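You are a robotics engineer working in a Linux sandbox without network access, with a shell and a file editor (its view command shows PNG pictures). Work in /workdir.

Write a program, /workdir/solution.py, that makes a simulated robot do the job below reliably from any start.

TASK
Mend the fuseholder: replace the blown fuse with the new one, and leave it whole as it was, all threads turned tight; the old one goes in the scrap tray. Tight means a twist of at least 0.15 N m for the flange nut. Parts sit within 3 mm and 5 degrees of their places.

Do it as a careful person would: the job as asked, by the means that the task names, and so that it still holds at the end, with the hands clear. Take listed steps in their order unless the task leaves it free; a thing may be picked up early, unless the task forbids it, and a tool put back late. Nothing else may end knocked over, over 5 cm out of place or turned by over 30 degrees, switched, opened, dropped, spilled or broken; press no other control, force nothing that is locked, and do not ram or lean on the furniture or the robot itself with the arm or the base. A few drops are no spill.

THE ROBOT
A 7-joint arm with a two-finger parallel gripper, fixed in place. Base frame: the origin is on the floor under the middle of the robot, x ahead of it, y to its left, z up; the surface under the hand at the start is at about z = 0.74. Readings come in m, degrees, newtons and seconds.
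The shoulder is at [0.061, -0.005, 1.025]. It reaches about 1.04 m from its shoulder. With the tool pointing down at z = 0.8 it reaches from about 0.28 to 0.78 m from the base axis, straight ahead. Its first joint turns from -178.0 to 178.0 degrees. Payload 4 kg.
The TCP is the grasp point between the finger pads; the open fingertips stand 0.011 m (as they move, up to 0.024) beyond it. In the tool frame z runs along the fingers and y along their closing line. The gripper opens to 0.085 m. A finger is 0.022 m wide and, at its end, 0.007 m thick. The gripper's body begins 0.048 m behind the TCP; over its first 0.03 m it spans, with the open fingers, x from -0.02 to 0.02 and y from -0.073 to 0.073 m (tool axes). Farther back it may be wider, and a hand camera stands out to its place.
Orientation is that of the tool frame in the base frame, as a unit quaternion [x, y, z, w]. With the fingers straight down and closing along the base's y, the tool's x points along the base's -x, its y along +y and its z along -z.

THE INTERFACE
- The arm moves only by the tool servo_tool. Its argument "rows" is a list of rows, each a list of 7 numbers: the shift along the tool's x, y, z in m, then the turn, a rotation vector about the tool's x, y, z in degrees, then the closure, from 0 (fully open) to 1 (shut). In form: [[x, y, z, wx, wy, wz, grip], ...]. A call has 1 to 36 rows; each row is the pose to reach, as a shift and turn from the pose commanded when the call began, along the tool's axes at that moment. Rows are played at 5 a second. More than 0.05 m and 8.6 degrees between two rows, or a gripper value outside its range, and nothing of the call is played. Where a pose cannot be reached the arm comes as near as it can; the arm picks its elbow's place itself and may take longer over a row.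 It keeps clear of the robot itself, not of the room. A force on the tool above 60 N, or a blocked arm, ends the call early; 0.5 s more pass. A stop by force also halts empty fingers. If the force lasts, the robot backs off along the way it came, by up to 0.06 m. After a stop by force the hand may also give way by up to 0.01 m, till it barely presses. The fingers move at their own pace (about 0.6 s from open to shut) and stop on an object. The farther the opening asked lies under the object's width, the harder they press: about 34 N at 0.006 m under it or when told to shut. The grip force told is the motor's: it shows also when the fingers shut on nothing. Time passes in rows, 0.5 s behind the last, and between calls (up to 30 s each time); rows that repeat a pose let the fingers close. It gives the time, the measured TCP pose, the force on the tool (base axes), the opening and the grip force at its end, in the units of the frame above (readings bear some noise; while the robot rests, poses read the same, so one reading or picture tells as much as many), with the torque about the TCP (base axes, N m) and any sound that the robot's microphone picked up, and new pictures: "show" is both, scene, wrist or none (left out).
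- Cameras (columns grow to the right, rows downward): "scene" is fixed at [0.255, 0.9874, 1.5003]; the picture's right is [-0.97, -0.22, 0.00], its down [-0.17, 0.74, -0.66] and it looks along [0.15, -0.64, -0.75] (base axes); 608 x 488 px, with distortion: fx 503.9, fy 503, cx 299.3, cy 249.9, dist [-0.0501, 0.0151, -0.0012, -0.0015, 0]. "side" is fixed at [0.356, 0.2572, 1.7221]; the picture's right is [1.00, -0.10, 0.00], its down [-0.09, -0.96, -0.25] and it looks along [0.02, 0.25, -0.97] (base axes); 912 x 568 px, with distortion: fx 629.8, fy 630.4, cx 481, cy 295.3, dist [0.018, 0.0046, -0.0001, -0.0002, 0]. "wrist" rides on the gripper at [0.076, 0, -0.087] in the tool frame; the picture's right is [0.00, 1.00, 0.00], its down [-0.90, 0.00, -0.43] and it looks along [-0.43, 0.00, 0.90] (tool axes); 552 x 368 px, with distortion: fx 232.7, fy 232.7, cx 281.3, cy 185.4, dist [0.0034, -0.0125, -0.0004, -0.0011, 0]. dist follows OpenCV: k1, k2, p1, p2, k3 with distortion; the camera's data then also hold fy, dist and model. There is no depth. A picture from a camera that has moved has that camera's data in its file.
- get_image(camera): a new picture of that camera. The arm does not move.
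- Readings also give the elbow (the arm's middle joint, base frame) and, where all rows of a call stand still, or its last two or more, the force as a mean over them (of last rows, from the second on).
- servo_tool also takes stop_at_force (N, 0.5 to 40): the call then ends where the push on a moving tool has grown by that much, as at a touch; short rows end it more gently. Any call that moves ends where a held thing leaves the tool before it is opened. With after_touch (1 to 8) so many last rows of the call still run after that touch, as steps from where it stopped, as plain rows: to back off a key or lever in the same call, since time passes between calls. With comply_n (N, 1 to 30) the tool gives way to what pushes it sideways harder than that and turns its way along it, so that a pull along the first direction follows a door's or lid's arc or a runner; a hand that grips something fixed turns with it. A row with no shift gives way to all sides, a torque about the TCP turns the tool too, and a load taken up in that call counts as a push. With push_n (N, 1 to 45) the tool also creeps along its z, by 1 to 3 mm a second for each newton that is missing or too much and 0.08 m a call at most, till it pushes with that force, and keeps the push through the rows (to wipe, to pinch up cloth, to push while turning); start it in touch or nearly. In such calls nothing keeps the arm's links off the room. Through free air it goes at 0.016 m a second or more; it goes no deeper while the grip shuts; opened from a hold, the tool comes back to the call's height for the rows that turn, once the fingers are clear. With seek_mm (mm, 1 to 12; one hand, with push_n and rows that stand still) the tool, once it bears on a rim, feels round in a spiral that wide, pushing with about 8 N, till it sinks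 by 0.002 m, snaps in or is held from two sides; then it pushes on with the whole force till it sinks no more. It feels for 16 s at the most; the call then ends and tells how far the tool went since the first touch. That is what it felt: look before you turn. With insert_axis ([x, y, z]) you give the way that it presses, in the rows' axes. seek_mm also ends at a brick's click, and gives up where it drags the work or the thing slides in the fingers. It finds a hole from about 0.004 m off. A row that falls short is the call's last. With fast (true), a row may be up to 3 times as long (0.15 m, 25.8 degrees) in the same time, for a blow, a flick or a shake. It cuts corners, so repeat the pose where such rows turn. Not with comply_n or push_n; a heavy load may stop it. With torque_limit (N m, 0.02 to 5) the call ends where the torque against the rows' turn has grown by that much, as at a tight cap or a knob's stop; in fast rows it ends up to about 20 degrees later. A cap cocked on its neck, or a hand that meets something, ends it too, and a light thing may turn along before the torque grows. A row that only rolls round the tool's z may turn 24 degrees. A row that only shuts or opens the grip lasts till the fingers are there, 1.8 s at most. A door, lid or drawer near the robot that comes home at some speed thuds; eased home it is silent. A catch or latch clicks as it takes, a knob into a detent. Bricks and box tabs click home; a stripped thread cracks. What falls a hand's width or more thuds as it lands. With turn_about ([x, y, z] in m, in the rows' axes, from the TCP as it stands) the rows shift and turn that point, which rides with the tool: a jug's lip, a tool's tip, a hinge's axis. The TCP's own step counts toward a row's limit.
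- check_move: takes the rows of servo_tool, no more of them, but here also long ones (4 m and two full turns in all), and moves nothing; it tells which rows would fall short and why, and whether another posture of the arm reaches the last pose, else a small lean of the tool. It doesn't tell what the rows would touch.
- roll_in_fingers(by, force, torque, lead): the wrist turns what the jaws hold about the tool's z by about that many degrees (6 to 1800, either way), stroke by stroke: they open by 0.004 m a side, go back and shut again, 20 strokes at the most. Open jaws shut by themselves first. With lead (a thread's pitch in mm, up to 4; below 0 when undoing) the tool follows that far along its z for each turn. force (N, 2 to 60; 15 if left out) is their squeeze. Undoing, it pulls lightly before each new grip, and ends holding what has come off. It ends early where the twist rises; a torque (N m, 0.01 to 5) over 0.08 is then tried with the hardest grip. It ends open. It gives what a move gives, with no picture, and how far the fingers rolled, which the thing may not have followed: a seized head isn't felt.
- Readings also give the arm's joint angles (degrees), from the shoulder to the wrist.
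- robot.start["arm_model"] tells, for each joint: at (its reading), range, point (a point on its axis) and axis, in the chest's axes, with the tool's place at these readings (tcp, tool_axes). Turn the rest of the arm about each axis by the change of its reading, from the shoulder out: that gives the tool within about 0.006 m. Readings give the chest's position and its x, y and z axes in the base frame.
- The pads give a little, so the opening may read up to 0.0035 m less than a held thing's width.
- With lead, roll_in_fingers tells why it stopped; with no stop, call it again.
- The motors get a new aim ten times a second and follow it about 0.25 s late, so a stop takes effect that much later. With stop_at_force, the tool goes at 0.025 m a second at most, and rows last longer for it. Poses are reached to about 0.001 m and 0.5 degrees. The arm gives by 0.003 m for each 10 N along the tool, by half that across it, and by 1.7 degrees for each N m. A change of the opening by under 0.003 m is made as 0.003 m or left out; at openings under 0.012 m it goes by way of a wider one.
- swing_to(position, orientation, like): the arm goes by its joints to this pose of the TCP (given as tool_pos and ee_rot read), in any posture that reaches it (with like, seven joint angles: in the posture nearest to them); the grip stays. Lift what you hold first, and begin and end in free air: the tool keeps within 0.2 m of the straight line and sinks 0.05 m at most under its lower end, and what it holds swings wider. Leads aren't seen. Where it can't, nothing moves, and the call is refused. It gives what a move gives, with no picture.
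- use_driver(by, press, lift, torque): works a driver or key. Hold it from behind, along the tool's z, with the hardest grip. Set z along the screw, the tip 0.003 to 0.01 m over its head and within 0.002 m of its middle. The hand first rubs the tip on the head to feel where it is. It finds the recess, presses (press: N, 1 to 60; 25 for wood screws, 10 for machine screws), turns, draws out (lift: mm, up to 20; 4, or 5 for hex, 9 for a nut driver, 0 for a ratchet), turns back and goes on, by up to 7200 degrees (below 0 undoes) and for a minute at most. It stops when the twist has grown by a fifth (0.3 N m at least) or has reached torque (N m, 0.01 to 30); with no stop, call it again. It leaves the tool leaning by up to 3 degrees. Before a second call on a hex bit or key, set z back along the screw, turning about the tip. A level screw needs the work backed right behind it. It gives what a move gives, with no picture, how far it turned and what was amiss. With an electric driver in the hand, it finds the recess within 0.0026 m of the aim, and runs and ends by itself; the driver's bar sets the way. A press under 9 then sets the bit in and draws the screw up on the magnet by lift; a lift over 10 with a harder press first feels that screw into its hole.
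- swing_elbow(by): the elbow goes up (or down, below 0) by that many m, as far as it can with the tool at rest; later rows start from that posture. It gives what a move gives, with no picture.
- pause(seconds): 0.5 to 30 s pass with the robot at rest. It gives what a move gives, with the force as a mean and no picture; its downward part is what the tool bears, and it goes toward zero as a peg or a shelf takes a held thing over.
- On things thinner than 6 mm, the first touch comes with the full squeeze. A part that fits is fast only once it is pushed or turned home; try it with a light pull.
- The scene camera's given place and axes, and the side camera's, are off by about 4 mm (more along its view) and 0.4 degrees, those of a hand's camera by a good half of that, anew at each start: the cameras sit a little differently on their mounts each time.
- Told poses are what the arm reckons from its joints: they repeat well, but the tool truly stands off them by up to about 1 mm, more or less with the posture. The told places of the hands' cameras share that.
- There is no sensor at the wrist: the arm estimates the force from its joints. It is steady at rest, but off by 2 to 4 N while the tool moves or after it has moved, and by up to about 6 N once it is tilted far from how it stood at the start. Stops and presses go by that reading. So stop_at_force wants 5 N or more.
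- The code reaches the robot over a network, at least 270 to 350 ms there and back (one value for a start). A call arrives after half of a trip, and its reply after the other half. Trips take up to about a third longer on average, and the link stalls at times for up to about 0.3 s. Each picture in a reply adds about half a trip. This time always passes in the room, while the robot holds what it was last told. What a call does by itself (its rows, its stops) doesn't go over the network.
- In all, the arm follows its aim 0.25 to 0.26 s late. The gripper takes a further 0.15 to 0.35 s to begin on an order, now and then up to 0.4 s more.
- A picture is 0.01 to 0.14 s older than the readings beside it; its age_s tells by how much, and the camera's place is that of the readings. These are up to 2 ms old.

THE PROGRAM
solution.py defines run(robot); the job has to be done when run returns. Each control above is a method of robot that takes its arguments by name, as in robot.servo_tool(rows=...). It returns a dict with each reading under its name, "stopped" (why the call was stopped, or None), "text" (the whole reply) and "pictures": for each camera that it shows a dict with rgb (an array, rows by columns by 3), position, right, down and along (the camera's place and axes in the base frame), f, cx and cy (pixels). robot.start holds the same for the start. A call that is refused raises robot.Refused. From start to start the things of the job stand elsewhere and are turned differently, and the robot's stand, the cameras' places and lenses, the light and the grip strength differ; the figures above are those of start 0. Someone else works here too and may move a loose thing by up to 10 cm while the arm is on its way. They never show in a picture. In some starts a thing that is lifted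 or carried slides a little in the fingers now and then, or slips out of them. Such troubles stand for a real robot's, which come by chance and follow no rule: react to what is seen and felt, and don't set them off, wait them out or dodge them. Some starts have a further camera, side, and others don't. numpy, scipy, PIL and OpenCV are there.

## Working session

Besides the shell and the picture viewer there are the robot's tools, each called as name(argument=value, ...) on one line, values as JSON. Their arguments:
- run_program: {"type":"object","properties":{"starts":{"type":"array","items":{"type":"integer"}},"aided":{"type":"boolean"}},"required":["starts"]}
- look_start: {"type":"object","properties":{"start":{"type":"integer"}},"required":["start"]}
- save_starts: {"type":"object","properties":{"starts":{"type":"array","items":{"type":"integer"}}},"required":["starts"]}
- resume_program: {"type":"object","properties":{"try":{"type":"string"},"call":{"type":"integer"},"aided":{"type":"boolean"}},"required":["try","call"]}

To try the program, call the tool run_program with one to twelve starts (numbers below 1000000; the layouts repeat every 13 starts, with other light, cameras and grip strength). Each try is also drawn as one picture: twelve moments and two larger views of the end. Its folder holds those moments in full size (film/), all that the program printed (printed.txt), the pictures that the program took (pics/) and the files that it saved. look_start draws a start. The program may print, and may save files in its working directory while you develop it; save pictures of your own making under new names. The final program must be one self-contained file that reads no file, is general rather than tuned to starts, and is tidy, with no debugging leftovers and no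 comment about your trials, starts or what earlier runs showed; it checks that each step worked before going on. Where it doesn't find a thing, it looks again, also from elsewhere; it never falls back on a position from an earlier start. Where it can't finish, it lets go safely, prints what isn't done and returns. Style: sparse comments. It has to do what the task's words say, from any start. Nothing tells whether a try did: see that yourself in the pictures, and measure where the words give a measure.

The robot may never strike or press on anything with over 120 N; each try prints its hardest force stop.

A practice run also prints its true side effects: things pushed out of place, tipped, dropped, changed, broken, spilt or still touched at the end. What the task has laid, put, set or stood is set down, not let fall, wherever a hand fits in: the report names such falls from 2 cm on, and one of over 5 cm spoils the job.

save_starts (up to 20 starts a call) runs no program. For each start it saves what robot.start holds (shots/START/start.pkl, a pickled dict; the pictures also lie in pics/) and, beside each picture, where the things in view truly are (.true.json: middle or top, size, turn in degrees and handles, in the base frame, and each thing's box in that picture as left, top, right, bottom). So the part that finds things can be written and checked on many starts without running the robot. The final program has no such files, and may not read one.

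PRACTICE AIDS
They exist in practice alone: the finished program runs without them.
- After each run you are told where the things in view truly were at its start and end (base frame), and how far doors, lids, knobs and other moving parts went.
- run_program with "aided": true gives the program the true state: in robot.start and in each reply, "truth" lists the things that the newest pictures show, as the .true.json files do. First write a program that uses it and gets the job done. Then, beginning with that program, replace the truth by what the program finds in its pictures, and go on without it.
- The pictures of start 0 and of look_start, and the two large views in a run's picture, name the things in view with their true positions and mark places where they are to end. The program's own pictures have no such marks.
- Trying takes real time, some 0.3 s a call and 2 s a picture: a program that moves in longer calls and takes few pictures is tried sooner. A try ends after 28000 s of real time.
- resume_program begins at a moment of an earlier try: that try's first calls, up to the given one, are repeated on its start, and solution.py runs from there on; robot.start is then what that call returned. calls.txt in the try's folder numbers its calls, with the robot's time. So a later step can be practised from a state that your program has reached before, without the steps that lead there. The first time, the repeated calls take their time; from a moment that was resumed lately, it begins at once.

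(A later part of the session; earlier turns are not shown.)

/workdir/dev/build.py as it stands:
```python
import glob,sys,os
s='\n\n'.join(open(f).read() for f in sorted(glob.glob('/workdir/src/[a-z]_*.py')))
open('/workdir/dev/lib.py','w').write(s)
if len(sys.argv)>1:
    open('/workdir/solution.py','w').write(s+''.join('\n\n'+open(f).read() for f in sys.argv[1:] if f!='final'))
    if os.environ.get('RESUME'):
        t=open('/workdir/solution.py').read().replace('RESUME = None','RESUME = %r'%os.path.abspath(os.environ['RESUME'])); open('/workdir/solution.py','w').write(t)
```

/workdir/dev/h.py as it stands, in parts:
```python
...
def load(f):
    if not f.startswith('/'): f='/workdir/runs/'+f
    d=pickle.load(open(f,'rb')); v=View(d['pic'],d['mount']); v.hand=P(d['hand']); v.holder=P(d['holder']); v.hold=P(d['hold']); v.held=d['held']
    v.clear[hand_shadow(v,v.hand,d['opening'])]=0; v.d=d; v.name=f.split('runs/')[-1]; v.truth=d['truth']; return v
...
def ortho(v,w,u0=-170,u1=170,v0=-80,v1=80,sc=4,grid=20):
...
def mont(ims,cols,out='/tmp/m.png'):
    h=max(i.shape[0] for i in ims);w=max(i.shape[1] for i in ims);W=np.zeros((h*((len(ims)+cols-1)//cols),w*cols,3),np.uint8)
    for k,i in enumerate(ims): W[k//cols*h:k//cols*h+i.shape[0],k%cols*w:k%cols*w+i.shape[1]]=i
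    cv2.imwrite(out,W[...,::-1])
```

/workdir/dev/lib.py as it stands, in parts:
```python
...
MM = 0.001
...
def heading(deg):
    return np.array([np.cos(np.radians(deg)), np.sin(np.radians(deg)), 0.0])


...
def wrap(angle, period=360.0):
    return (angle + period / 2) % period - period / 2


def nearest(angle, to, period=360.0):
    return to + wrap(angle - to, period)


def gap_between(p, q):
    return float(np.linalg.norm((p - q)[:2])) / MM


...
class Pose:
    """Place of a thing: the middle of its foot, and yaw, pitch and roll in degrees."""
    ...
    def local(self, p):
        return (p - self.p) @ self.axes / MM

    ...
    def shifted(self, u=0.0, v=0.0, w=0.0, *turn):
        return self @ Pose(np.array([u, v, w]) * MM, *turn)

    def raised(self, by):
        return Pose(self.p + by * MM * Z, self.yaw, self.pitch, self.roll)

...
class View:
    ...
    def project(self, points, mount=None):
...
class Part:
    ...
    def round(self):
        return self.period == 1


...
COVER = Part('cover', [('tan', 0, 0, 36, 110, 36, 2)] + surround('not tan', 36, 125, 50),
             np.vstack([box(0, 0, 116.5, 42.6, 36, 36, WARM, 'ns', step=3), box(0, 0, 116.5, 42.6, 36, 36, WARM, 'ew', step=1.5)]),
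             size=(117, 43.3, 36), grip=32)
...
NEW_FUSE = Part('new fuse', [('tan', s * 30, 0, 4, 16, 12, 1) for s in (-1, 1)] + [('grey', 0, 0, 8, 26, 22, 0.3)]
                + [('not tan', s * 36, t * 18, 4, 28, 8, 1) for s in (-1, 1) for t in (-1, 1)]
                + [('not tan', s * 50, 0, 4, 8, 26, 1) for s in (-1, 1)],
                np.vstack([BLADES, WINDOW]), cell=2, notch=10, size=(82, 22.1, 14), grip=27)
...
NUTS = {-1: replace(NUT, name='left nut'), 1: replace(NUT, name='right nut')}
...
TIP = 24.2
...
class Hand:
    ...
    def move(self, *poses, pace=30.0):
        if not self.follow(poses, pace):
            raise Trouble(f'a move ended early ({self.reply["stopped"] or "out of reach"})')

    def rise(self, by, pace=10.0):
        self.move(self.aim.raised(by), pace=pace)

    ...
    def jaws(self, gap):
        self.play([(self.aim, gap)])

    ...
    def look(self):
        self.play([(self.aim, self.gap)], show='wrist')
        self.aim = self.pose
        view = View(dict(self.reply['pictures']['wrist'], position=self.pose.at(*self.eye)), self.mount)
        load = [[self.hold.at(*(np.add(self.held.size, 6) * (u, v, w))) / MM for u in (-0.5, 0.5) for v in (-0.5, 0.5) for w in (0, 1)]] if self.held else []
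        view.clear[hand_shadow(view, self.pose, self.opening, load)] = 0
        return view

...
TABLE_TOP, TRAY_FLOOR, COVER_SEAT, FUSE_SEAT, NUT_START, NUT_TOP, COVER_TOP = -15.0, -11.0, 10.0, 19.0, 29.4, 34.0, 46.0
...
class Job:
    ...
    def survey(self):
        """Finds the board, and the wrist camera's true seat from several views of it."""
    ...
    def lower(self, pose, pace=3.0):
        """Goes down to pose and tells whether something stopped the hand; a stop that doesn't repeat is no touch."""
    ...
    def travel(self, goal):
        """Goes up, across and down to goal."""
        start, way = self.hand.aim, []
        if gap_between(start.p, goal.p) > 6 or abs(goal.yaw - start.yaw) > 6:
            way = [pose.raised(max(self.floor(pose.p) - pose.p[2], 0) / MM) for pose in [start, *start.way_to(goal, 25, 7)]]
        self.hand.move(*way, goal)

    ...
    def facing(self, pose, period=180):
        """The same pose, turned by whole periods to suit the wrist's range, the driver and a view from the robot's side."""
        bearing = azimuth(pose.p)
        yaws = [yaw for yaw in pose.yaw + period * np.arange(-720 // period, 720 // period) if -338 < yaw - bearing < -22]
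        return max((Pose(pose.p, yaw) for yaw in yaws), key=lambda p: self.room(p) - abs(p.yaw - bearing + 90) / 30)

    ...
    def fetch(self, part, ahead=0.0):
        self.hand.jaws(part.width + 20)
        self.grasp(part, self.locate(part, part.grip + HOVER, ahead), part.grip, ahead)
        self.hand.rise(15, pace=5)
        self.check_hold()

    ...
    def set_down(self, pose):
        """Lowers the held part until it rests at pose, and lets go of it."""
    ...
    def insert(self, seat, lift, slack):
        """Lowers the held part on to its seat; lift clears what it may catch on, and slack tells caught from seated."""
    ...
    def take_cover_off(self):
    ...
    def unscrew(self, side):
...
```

```bash
cd /workdir && python - <<'EOF'
import sys; sys.path.insert(0,'/workdir/dev')
from h import *
ims=[]
for s,name in ((103,'new fuse'),(104,'new fuse'),(106,'new fuse'),(109,'new fuse'),(107,'new fuse'),(111,'new fuse'),(103,'amber cover'),(108,'amber cover'),(107,'amber cover'),(110,'amber cover')):
    fs=sorted(glob.glob(f'/workdir/runs/024_start{s}/v*.pkl'))
    for f in (fs[-3:] if 'cover' in name else fs[-8:-5]):
        v=load(f)
        for t in v.truth:
            if t['name']==name:
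                c=v.project(np.array([t['centre']]))[0]; n=200 if 'cover' in name else 134
                ims.append(cv2.resize(cv2.getRectSubPix(np.uint8(v.rgb),(n,n),tuple(map(float,c))),(300,300),interpolation=cv2.INTER_CUBIC))
mont(ims,6)
EOF
```

```text
(no output)
```

View /tmp/m.png

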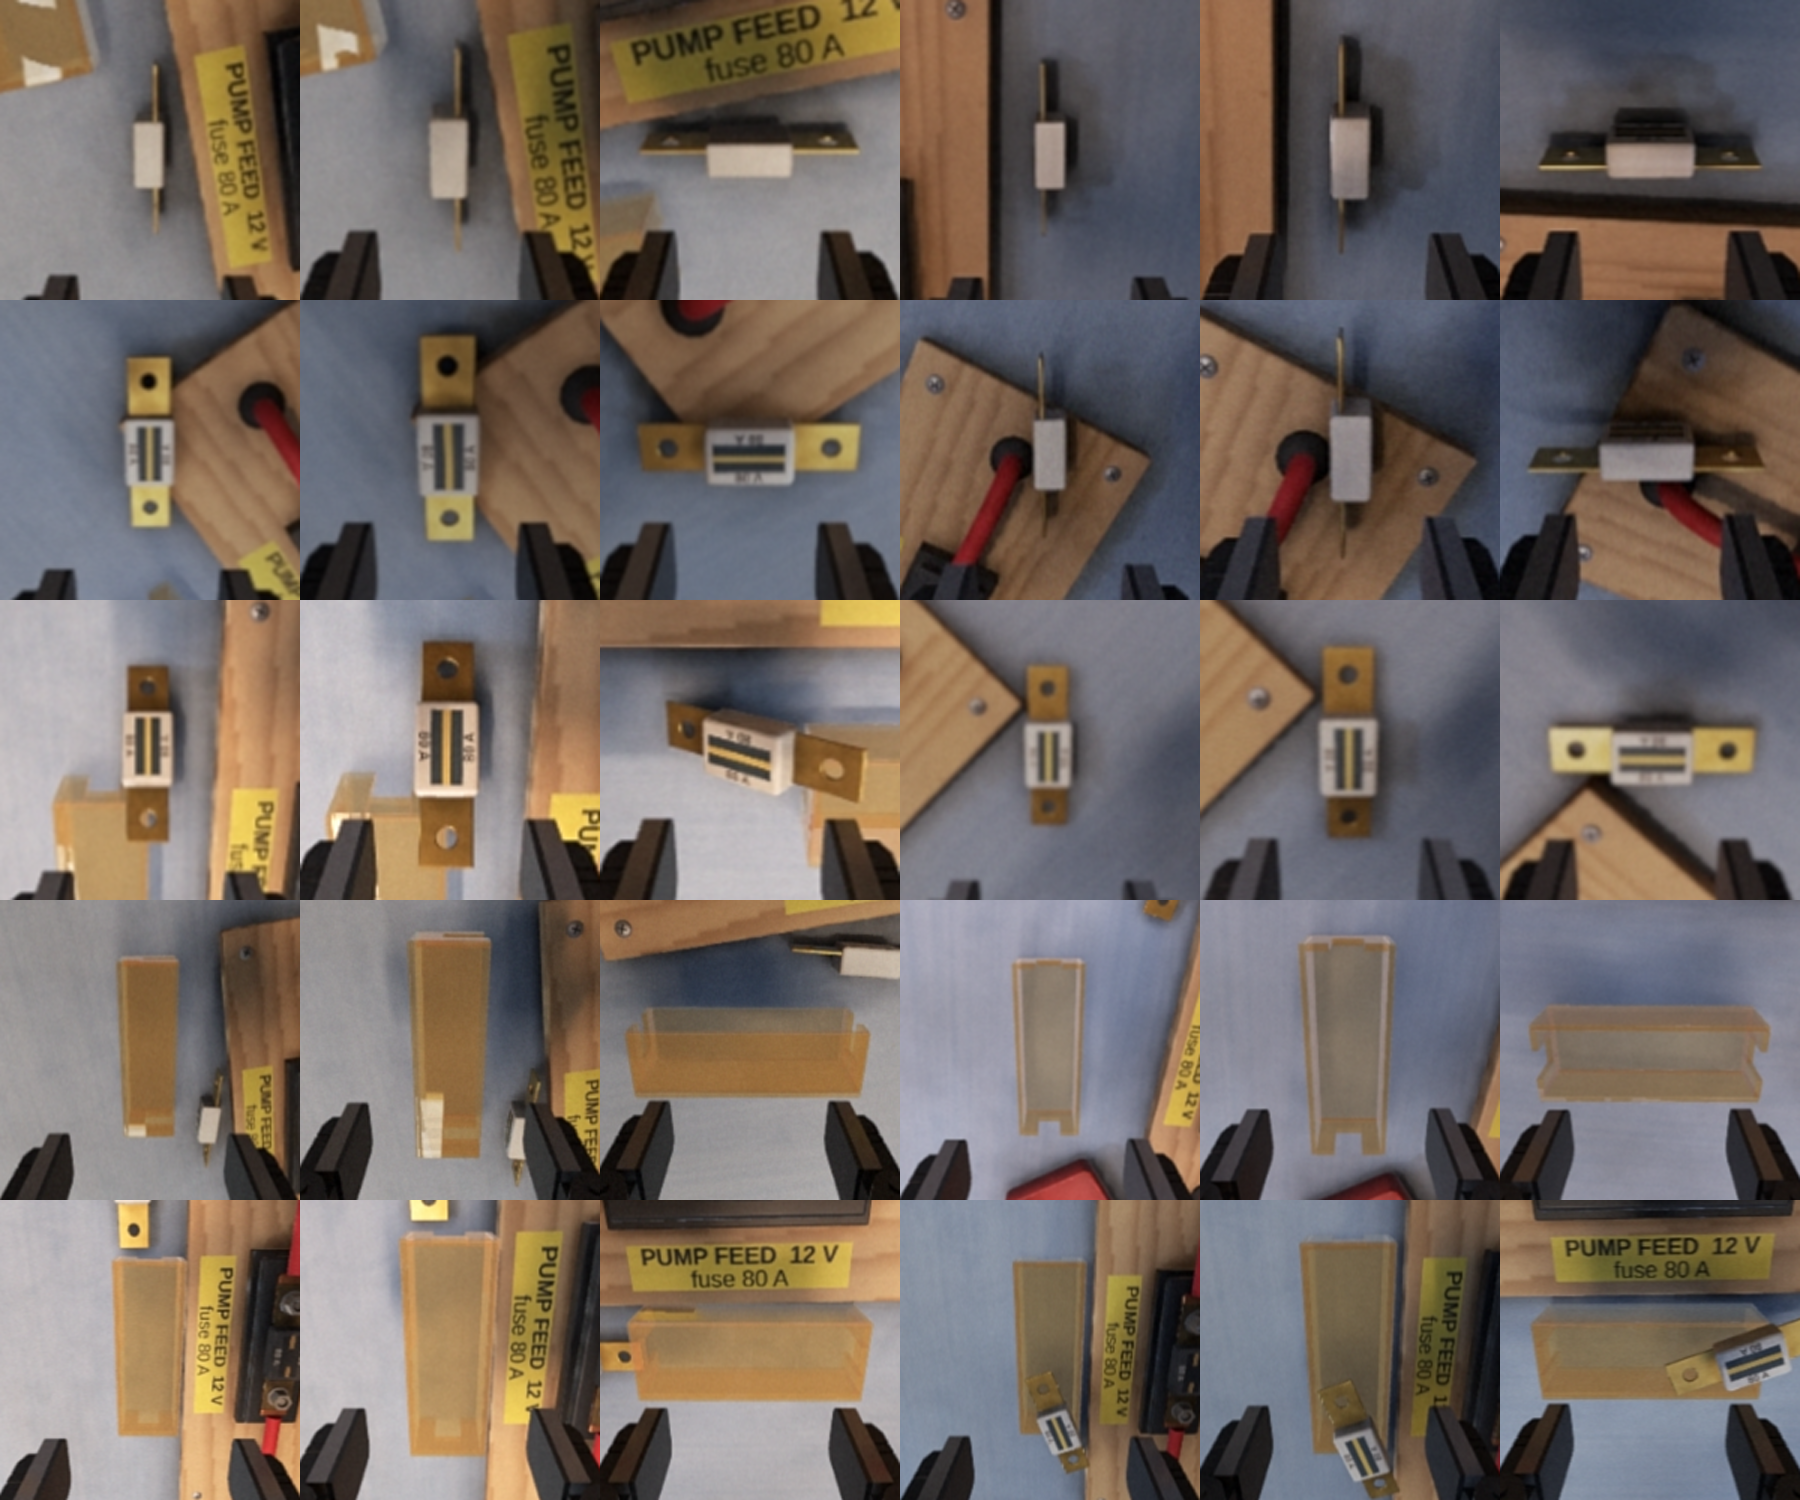

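```bash
cd /workdir
cat > dev/exp3.py <<'EOF'
def _run(robot):
    job = Job(robot); hand = job.hand
    job.survey(); job.take_cover_off()
    mode = int(round(job.holder.p[0] * 1000)); LIFT = {612: 0, 611: 0, 435: 3, 576: 6, 575: 6}.get(mode, 1.5)
    print('lift', LIFT)
    def true(name, near):
        job.travel(job.facing(Pose([*near[:2], job.holder.p[2] + .06], job.holder.yaw)).shifted(-5)); hand.look()
        t = min((t for t in hand.reply['truth'] if t['name'] == name), key=lambda t: gap_between(np.array(t['centre']), near))
        return t, np.array([*t['centre'][:2], job.holder.at(w=TABLE_TOP)[2]])
    def tip(p, yaw, w, h):
        pose = Pose(p, yaw); s = 1
        grip = job.facing(pose); s = 1 if abs(wrap(grip.yaw - yaw)) < 90 else -1
        c = h - 4 if h > 15 else h - 3; R = np.hypot(w, c); a0 = np.arctan2(c, w)
        at = lambda x, z: grip.shifted(s * (w / 2 + x - 11), 0, z + TIP)
        hand.jaws(0); job.travel(at(-w - 5, c + 25)); job.lower(at(-w - 5, c), pace=5)
        arc = np.linspace(a0, np.pi / 2 + .25, 12)
        hand.move(at(-w - 1, c - LIFT / 2), *[at(-R * np.cos(a), R * np.sin(min(a, np.pi / 2)) + LIFT * (i / 11 - .5)) for i, a in enumerate(arc)], pace=3)
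        hand.rise(20)
    def drag(p, h, yaw):
        grip = job.facing(Pose(p, yaw + 90)); hand.jaws(0); job.travel(grip.raised(h + TIP + 10)); job.lower(grip.raised(h + TIP - 8), pace=2)
        down = hand.pose.raised(-2.5); hand.move(down, Pose(down.p + 25 * MM * heading(yaw), down.yaw), pace=4); f = hand.reply['contact_force']; hand.rise(20); return f
    def series(name, p, sizes):
        t, p = true(name, p); yaw = job.holder.yaw - 90
        f = drag(p, sizes[0][1], yaw + 180); t, q = true(name, p); print(name, 'drag', Pose(p, yaw + 180).local(q)[:2], t['tilt'], f); p = q
        out = []
        for k in range(5):
            if 'nut' not in name: yaw = nearest(t['yaw'] + 90, yaw, 180)
            w, h = sizes[0 if t['tilt'] < 30 or t['tilt'] > 150 else 1]
            tip(p, yaw, w, h); t, q = true(name, p); out.append('%s t%d' % (Pose(p, yaw).local(q)[:2].round(), t['tilt'])); p = q
            if k == 2: yaw += 180
        print(name, *out)
    spot = job.holder.shifted(-100, -135, TABLE_TOP)
    series('amber cover', job.places[COVER].p, [(43, 36), (36, 43)])
    job.fetch(NEW_FUSE); job.set_down(job.holder.shifted(-125, -120, TABLE_TOP)); series('new fuse', job.places[NEW_FUSE].p, [(22, 14), (14, 22)])
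    job.unscrew(-1); job.set_down(job.holder.shifted(95, -130, TABLE_TOP)); series('flange nut', job.places[NUTS[-1]].p, [(11, 10.5), (11, 13)])
EOF
python dev/build.py dev/tail.py dev/exp3.py
```

```text
(no output)
```

run_program(starts=[103,104,106,112], aided=true)

```text
start 103: the program ran to its end; ended at 200 s after 95 calls; force stops 0; side effects: fu new is still touched; fu cover is still touched; picture: runs/025_start103/film.png
truly, at the start (base frame, m): new fuse middle [0.46, 0.289, 0.747], turned -93.0 degrees; flange nut middle [0.59, 0.449, 0.784], turned -45.0 degrees; flange nut middle [0.633, 0.406, 0.784], turned -45.0 degrees; amber cover middle [0.612, 0.428, 0.783], turned -45.0 degrees; blown fuse middle [0.612, 0.428, 0.781], turned -45.0 degrees; scrap tray top [0.688, 0.163, 0.744], turned -37.0 degrees
truly, at the end (base frame, m): new fuse middle [0.438, 0.433, 0.783], turned -46.0 degrees; flange nut middle [0.59, 0.449, 0.784], turned -45.0 degrees; flange nut middle [0.633, 0.406, 0.784], turned -45.0 degrees; amber cover middle [0.458, 0.442, 0.758], turned -45.0 degrees; blown fuse middle [0.612, 0.428, 0.781], turned -45.0 degrees; scrap tray top [0.688, 0.163, 0.744], turned -37.0 degrees; scrap tray middle [0.688, 0.163, 0.751], turned -37.0 degrees; leaflet middle [0.739, 0.674, 0.873], turned -49.0 degrees; nut driver middle [0.838, 0.336, 0.807], turned -45.0 degrees
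lift 0
amber cover drag [19.8  0.1] 0 [-3.3, -2.2, 5.4]
amber cover [4. 1.] t0 [ 4. -0.] t0 [ 3. -0.] t0 [ 4. -0.] t0 [ 4. -0.] t0
 199.8 !  set_down Trouble the new fuse found no rest
Traceback (most recent call last):
  File "solution.py", line 928, in run
    _run(_S['robot'])
    ~~~~^^^^^^^^^^^^^
  File "solution.py", line 968, in _run
    job.fetch(NEW_FUSE); job.set_down(job.holder.shifted(-125, -120, TABLE_TOP)); series('new fuse', job.places[NEW_FUSE].p, [(22, 14), (14, 22)])
                         ~~~~~~~~~~~~^^^^^^^^^^^^^^^^^^^^^^^^^^^^^^^^^^^^^^^^^^^
  File "solution.py", line 874, in g
    r = f(self, *a, **kw)
  File "solution.py", line 619, in set_down
    raise Trouble(f'the {part.name} found no rest')
<run_path>.Trouble: the new fuse found no rest

 199.8 END holder [611.4 427.5 754.7 -45.2   0.    0. ] mount [-0.5  0.3  2.2 -0.1 -0.  -0.2] cpu 5

start 104: the program ran to its end; ended at 593 s after 240 calls; force stops 0; side effects: none; picture: runs/025_start104/film.png
truly, at the start (base frame, m): new fuse middle [0.316, 0.624, 0.747], turned -154.0 degrees; flange nut middle [0.413, 0.485, 0.784], turned -45.0 degrees; flange nut middle [0.456, 0.442, 0.784], turned -45.0 degrees; amber cover middle [0.435, 0.463, 0.783], turned -45.0 degrees; blown fuse middle [0.435, 0.463, 0.781], turned -45.0 degrees; scrap tray top [0.588, 0.244, 0.744], turned -36.0 degrees
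truly, at the end (base frame, m): new fuse middle [0.274, 0.478, 0.747], turned 135.0 degrees; flange nut middle [0.422, 0.315, 0.745], turned -15.0 degrees; flange nut middle [0.456, 0.442, 0.784], turned -45.0 degrees; amber cover middle [0.362, 0.389, 0.758], turned -47.0 degrees; blown fuse middle [0.435, 0.463, 0.781], turned -45.0 degrees; scrap tray top [0.588, 0.244, 0.744], turned -36.0 degrees; scrap tray middle [0.588, 0.244, 0.751], turned -36.0 degrees; nut driver middle [0.661, 0.371, 0.807], turned -45.0 degrees
lift 3
amber cover drag [19.1  0.7] 0 [-2.9, -1.4, 7.6]
amber cover [ 6. -0.] t0 [5. 1.] t0 [7. 0.] t0 [4. 0.] t0 [ 5. -1.] t0
 199.9   HOLD new fuse true-believed [-1.  -0.3 -2.1] tilt 3
new fuse drag [21.9 -0.7] 0 [-0.6, -0.1, 4.8]
new fuse [ 3. -0.] t0 [4. 1.] t0 [ 3. -0.] t0 [ 1. -0.] t0 [ 3. -0.] t0
flange nut drag [20.5  0.7] 0 [-1.1, -1.8, 6.4]
flange nut [3. 0.] t0 [3. 0.] t0 [4. 1.] t0 [2. 1.] t0 [3. 0.] t0
 592.6 END holder [435.2 463.5 755.2 -45.    0.    0. ] mount [ 3.8  0.1 -2.3 -0.2 -0.  -0.1] cpu 6

start 106: the program ran to its end; ended at 603 s after 238 calls; force stops 0; side effects: none; picture: runs/025_start106/film.png
truly, at the start (base frame, m): new fuse middle [0.315, 0.581, 0.747], turned -103.0 degrees; flange nut middle [0.555, 0.485, 0.784], turned -45.0 degrees; flange nut middle [0.598, 0.441, 0.784], turned -45.0 degrees; amber cover middle [0.576, 0.463, 0.783], turned -45.0 degrees; blown fuse middle [0.576, 0.463, 0.781], turned -45.0 degrees; scrap tray top [0.685, 0.251, 0.744], turned -35.0 degrees
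truly, at the end (base frame, m): new fuse middle [0.417, 0.483, 0.747], turned -45.0 degrees; flange nut middle [0.564, 0.315, 0.745], turned -15.0 degrees; flange nut middle [0.598, 0.441, 0.784], turned -45.0 degrees; amber cover middle [0.504, 0.392, 0.758], turned -45.0 degrees; blown fuse middle [0.576, 0.463, 0.781], turned -45.0 degrees; scrap tray top [0.685, 0.251, 0.744], turned -35.0 degrees; scrap tray middle [0.685, 0.251, 0.751], turned -35.0 degrees; nut driver middle [0.803, 0.371, 0.807], turned -45.0 degrees; leaflet middle [0.795, 0.643, 0.873], turned -33.0 degrees
lift 6
amber cover drag [19.8  0.1] 0 [-2.7, -2.6, 5.4]
amber cover [ 6. -1.] t0 [6. 1.] t0 [ 6. -0.] t0 [ 6. -0.] t0 [6. 1.] t0
new fuse drag [20.5  0.8] 0 [-2.5, -2.0, 6.6]
new fuse [4. 1.] t0 [ 2. -1.] t0 [ 3. -0.] t0 [ 4. -0.] t0 [ 4. -0.] t0
flange nut drag [19.1 -0.6] 0 [-1.0, -1.6, 6.8]
flange nut [3. 0.] t0 [ 4. -1.] t0 [4. 1.] t0 [4. 1.] t0 [ 4. -1.] t0
 602.4 END holder [575.9 462.7 755.  -45.3   0.    0. ] mount [-0.7 -0.8  1.1  0.1 -0.2 -0.3] cpu 6

start 112: the program ran to its end; ended at 599 s after 241 calls; force stops 0; side effects: none; picture: runs/025_start112/film.png
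truly, at the start (base frame, m): new fuse middle [0.371, 0.348, 0.747], turned -23.0 degrees; flange nut middle [0.585, 0.1, 0.784], turned -90.0 degrees; flange nut middle [0.585, 0.039, 0.784], turned -90.0 degrees; amber cover middle [0.585, 0.07, 0.783], turned -90.0 degrees; blown fuse middle [0.585, 0.07, 0.781], turned -90.0 degrees; scrap tray top [0.558, -0.17, 0.744], turned -99.0 degrees; nut driver middle [0.68, -0.155, 0.807], turned -90.0 degrees; scrap tray middle [0.558, -0.17, 0.751], turned -99.0 degrees
truly, at the end (base frame, m): new fuse middle [0.488, 0.197, 0.747], turned -91.0 degrees; flange nut middle [0.475, -0.024, 0.745], turned -60.0 degrees; flange nut middle [0.585, 0.039, 0.784], turned -90.0 degrees; amber cover middle [0.488, 0.072, 0.758], turned -91.0 degrees; blown fuse middle [0.585, 0.07, 0.781], turned -90.0 degrees; scrap tray top [0.558, -0.17, 0.744], turned -99.0 degrees; scrap tray middle [0.558, -0.17, 0.751], turned -99.0 degrees; nut driver middle [0.68, -0.155, 0.807], turned -90.0 degrees; leaflet middle [0.792, 0.185, 0.873], turned -71.0 degrees
lift 1.5
amber cover drag [21.   0.1] 0 [-2.8, -1.3, 7.5]
amber cover [ 4. -1.] t0 [4. 0.] t0 [4. 0.] t0 [4. 0.] t0 [4. 0.] t0
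new fuse drag [23.   0.1] 0 [-0.5, -0.2, 6.3]
new fuse [2. 0.] t0 [2. 0.] t0 [2. 0.] t0 [3. 0.] t0 [2. 0.] t0
flange nut drag [21.   0.1] 0 [-3.5, 0.5, 8.4]
flange nut [1. 0.] t0 [2. 0.] t0 [3. 0.] t0 [3. 0.] t0 [3. 0.] t0
 598.9 END holder [584.7  69.8 754.7 -90.3   0.    0. ] mount [-4.4 -1.3 -0.7  0.1  0.  -0.3] cpu 6
```

```bash
cd /workdir
python - <<'EOF'
import sys; sys.path.insert(0,'/workdir/dev')
from h import *
ims=[]
for s in list(range(101,113))+[9]:
    run=f'/workdir/runs/022_start{s}' if s>100 else '/workdir/runs/021_start9'
    v=load(run+'/v001.pkl'); v.holder=load(run+'/v008.pkl').holder
    im=ortho(v,-15,-330,330,-380,140,sc=.7,grid=0).copy()
    for u in range(-140,141,140):
        for t in (-105,-195): cv2.circle(im,(int((u+330)*.7),int((140-t)*.7)),3,(255,0,255),-1)
    cv2.putText(im,str(s),(5,20),0,.7,(255,255,0),2); ims.append(im)
mont(ims[:12],4)
EOF
```

```text
(no output)
```

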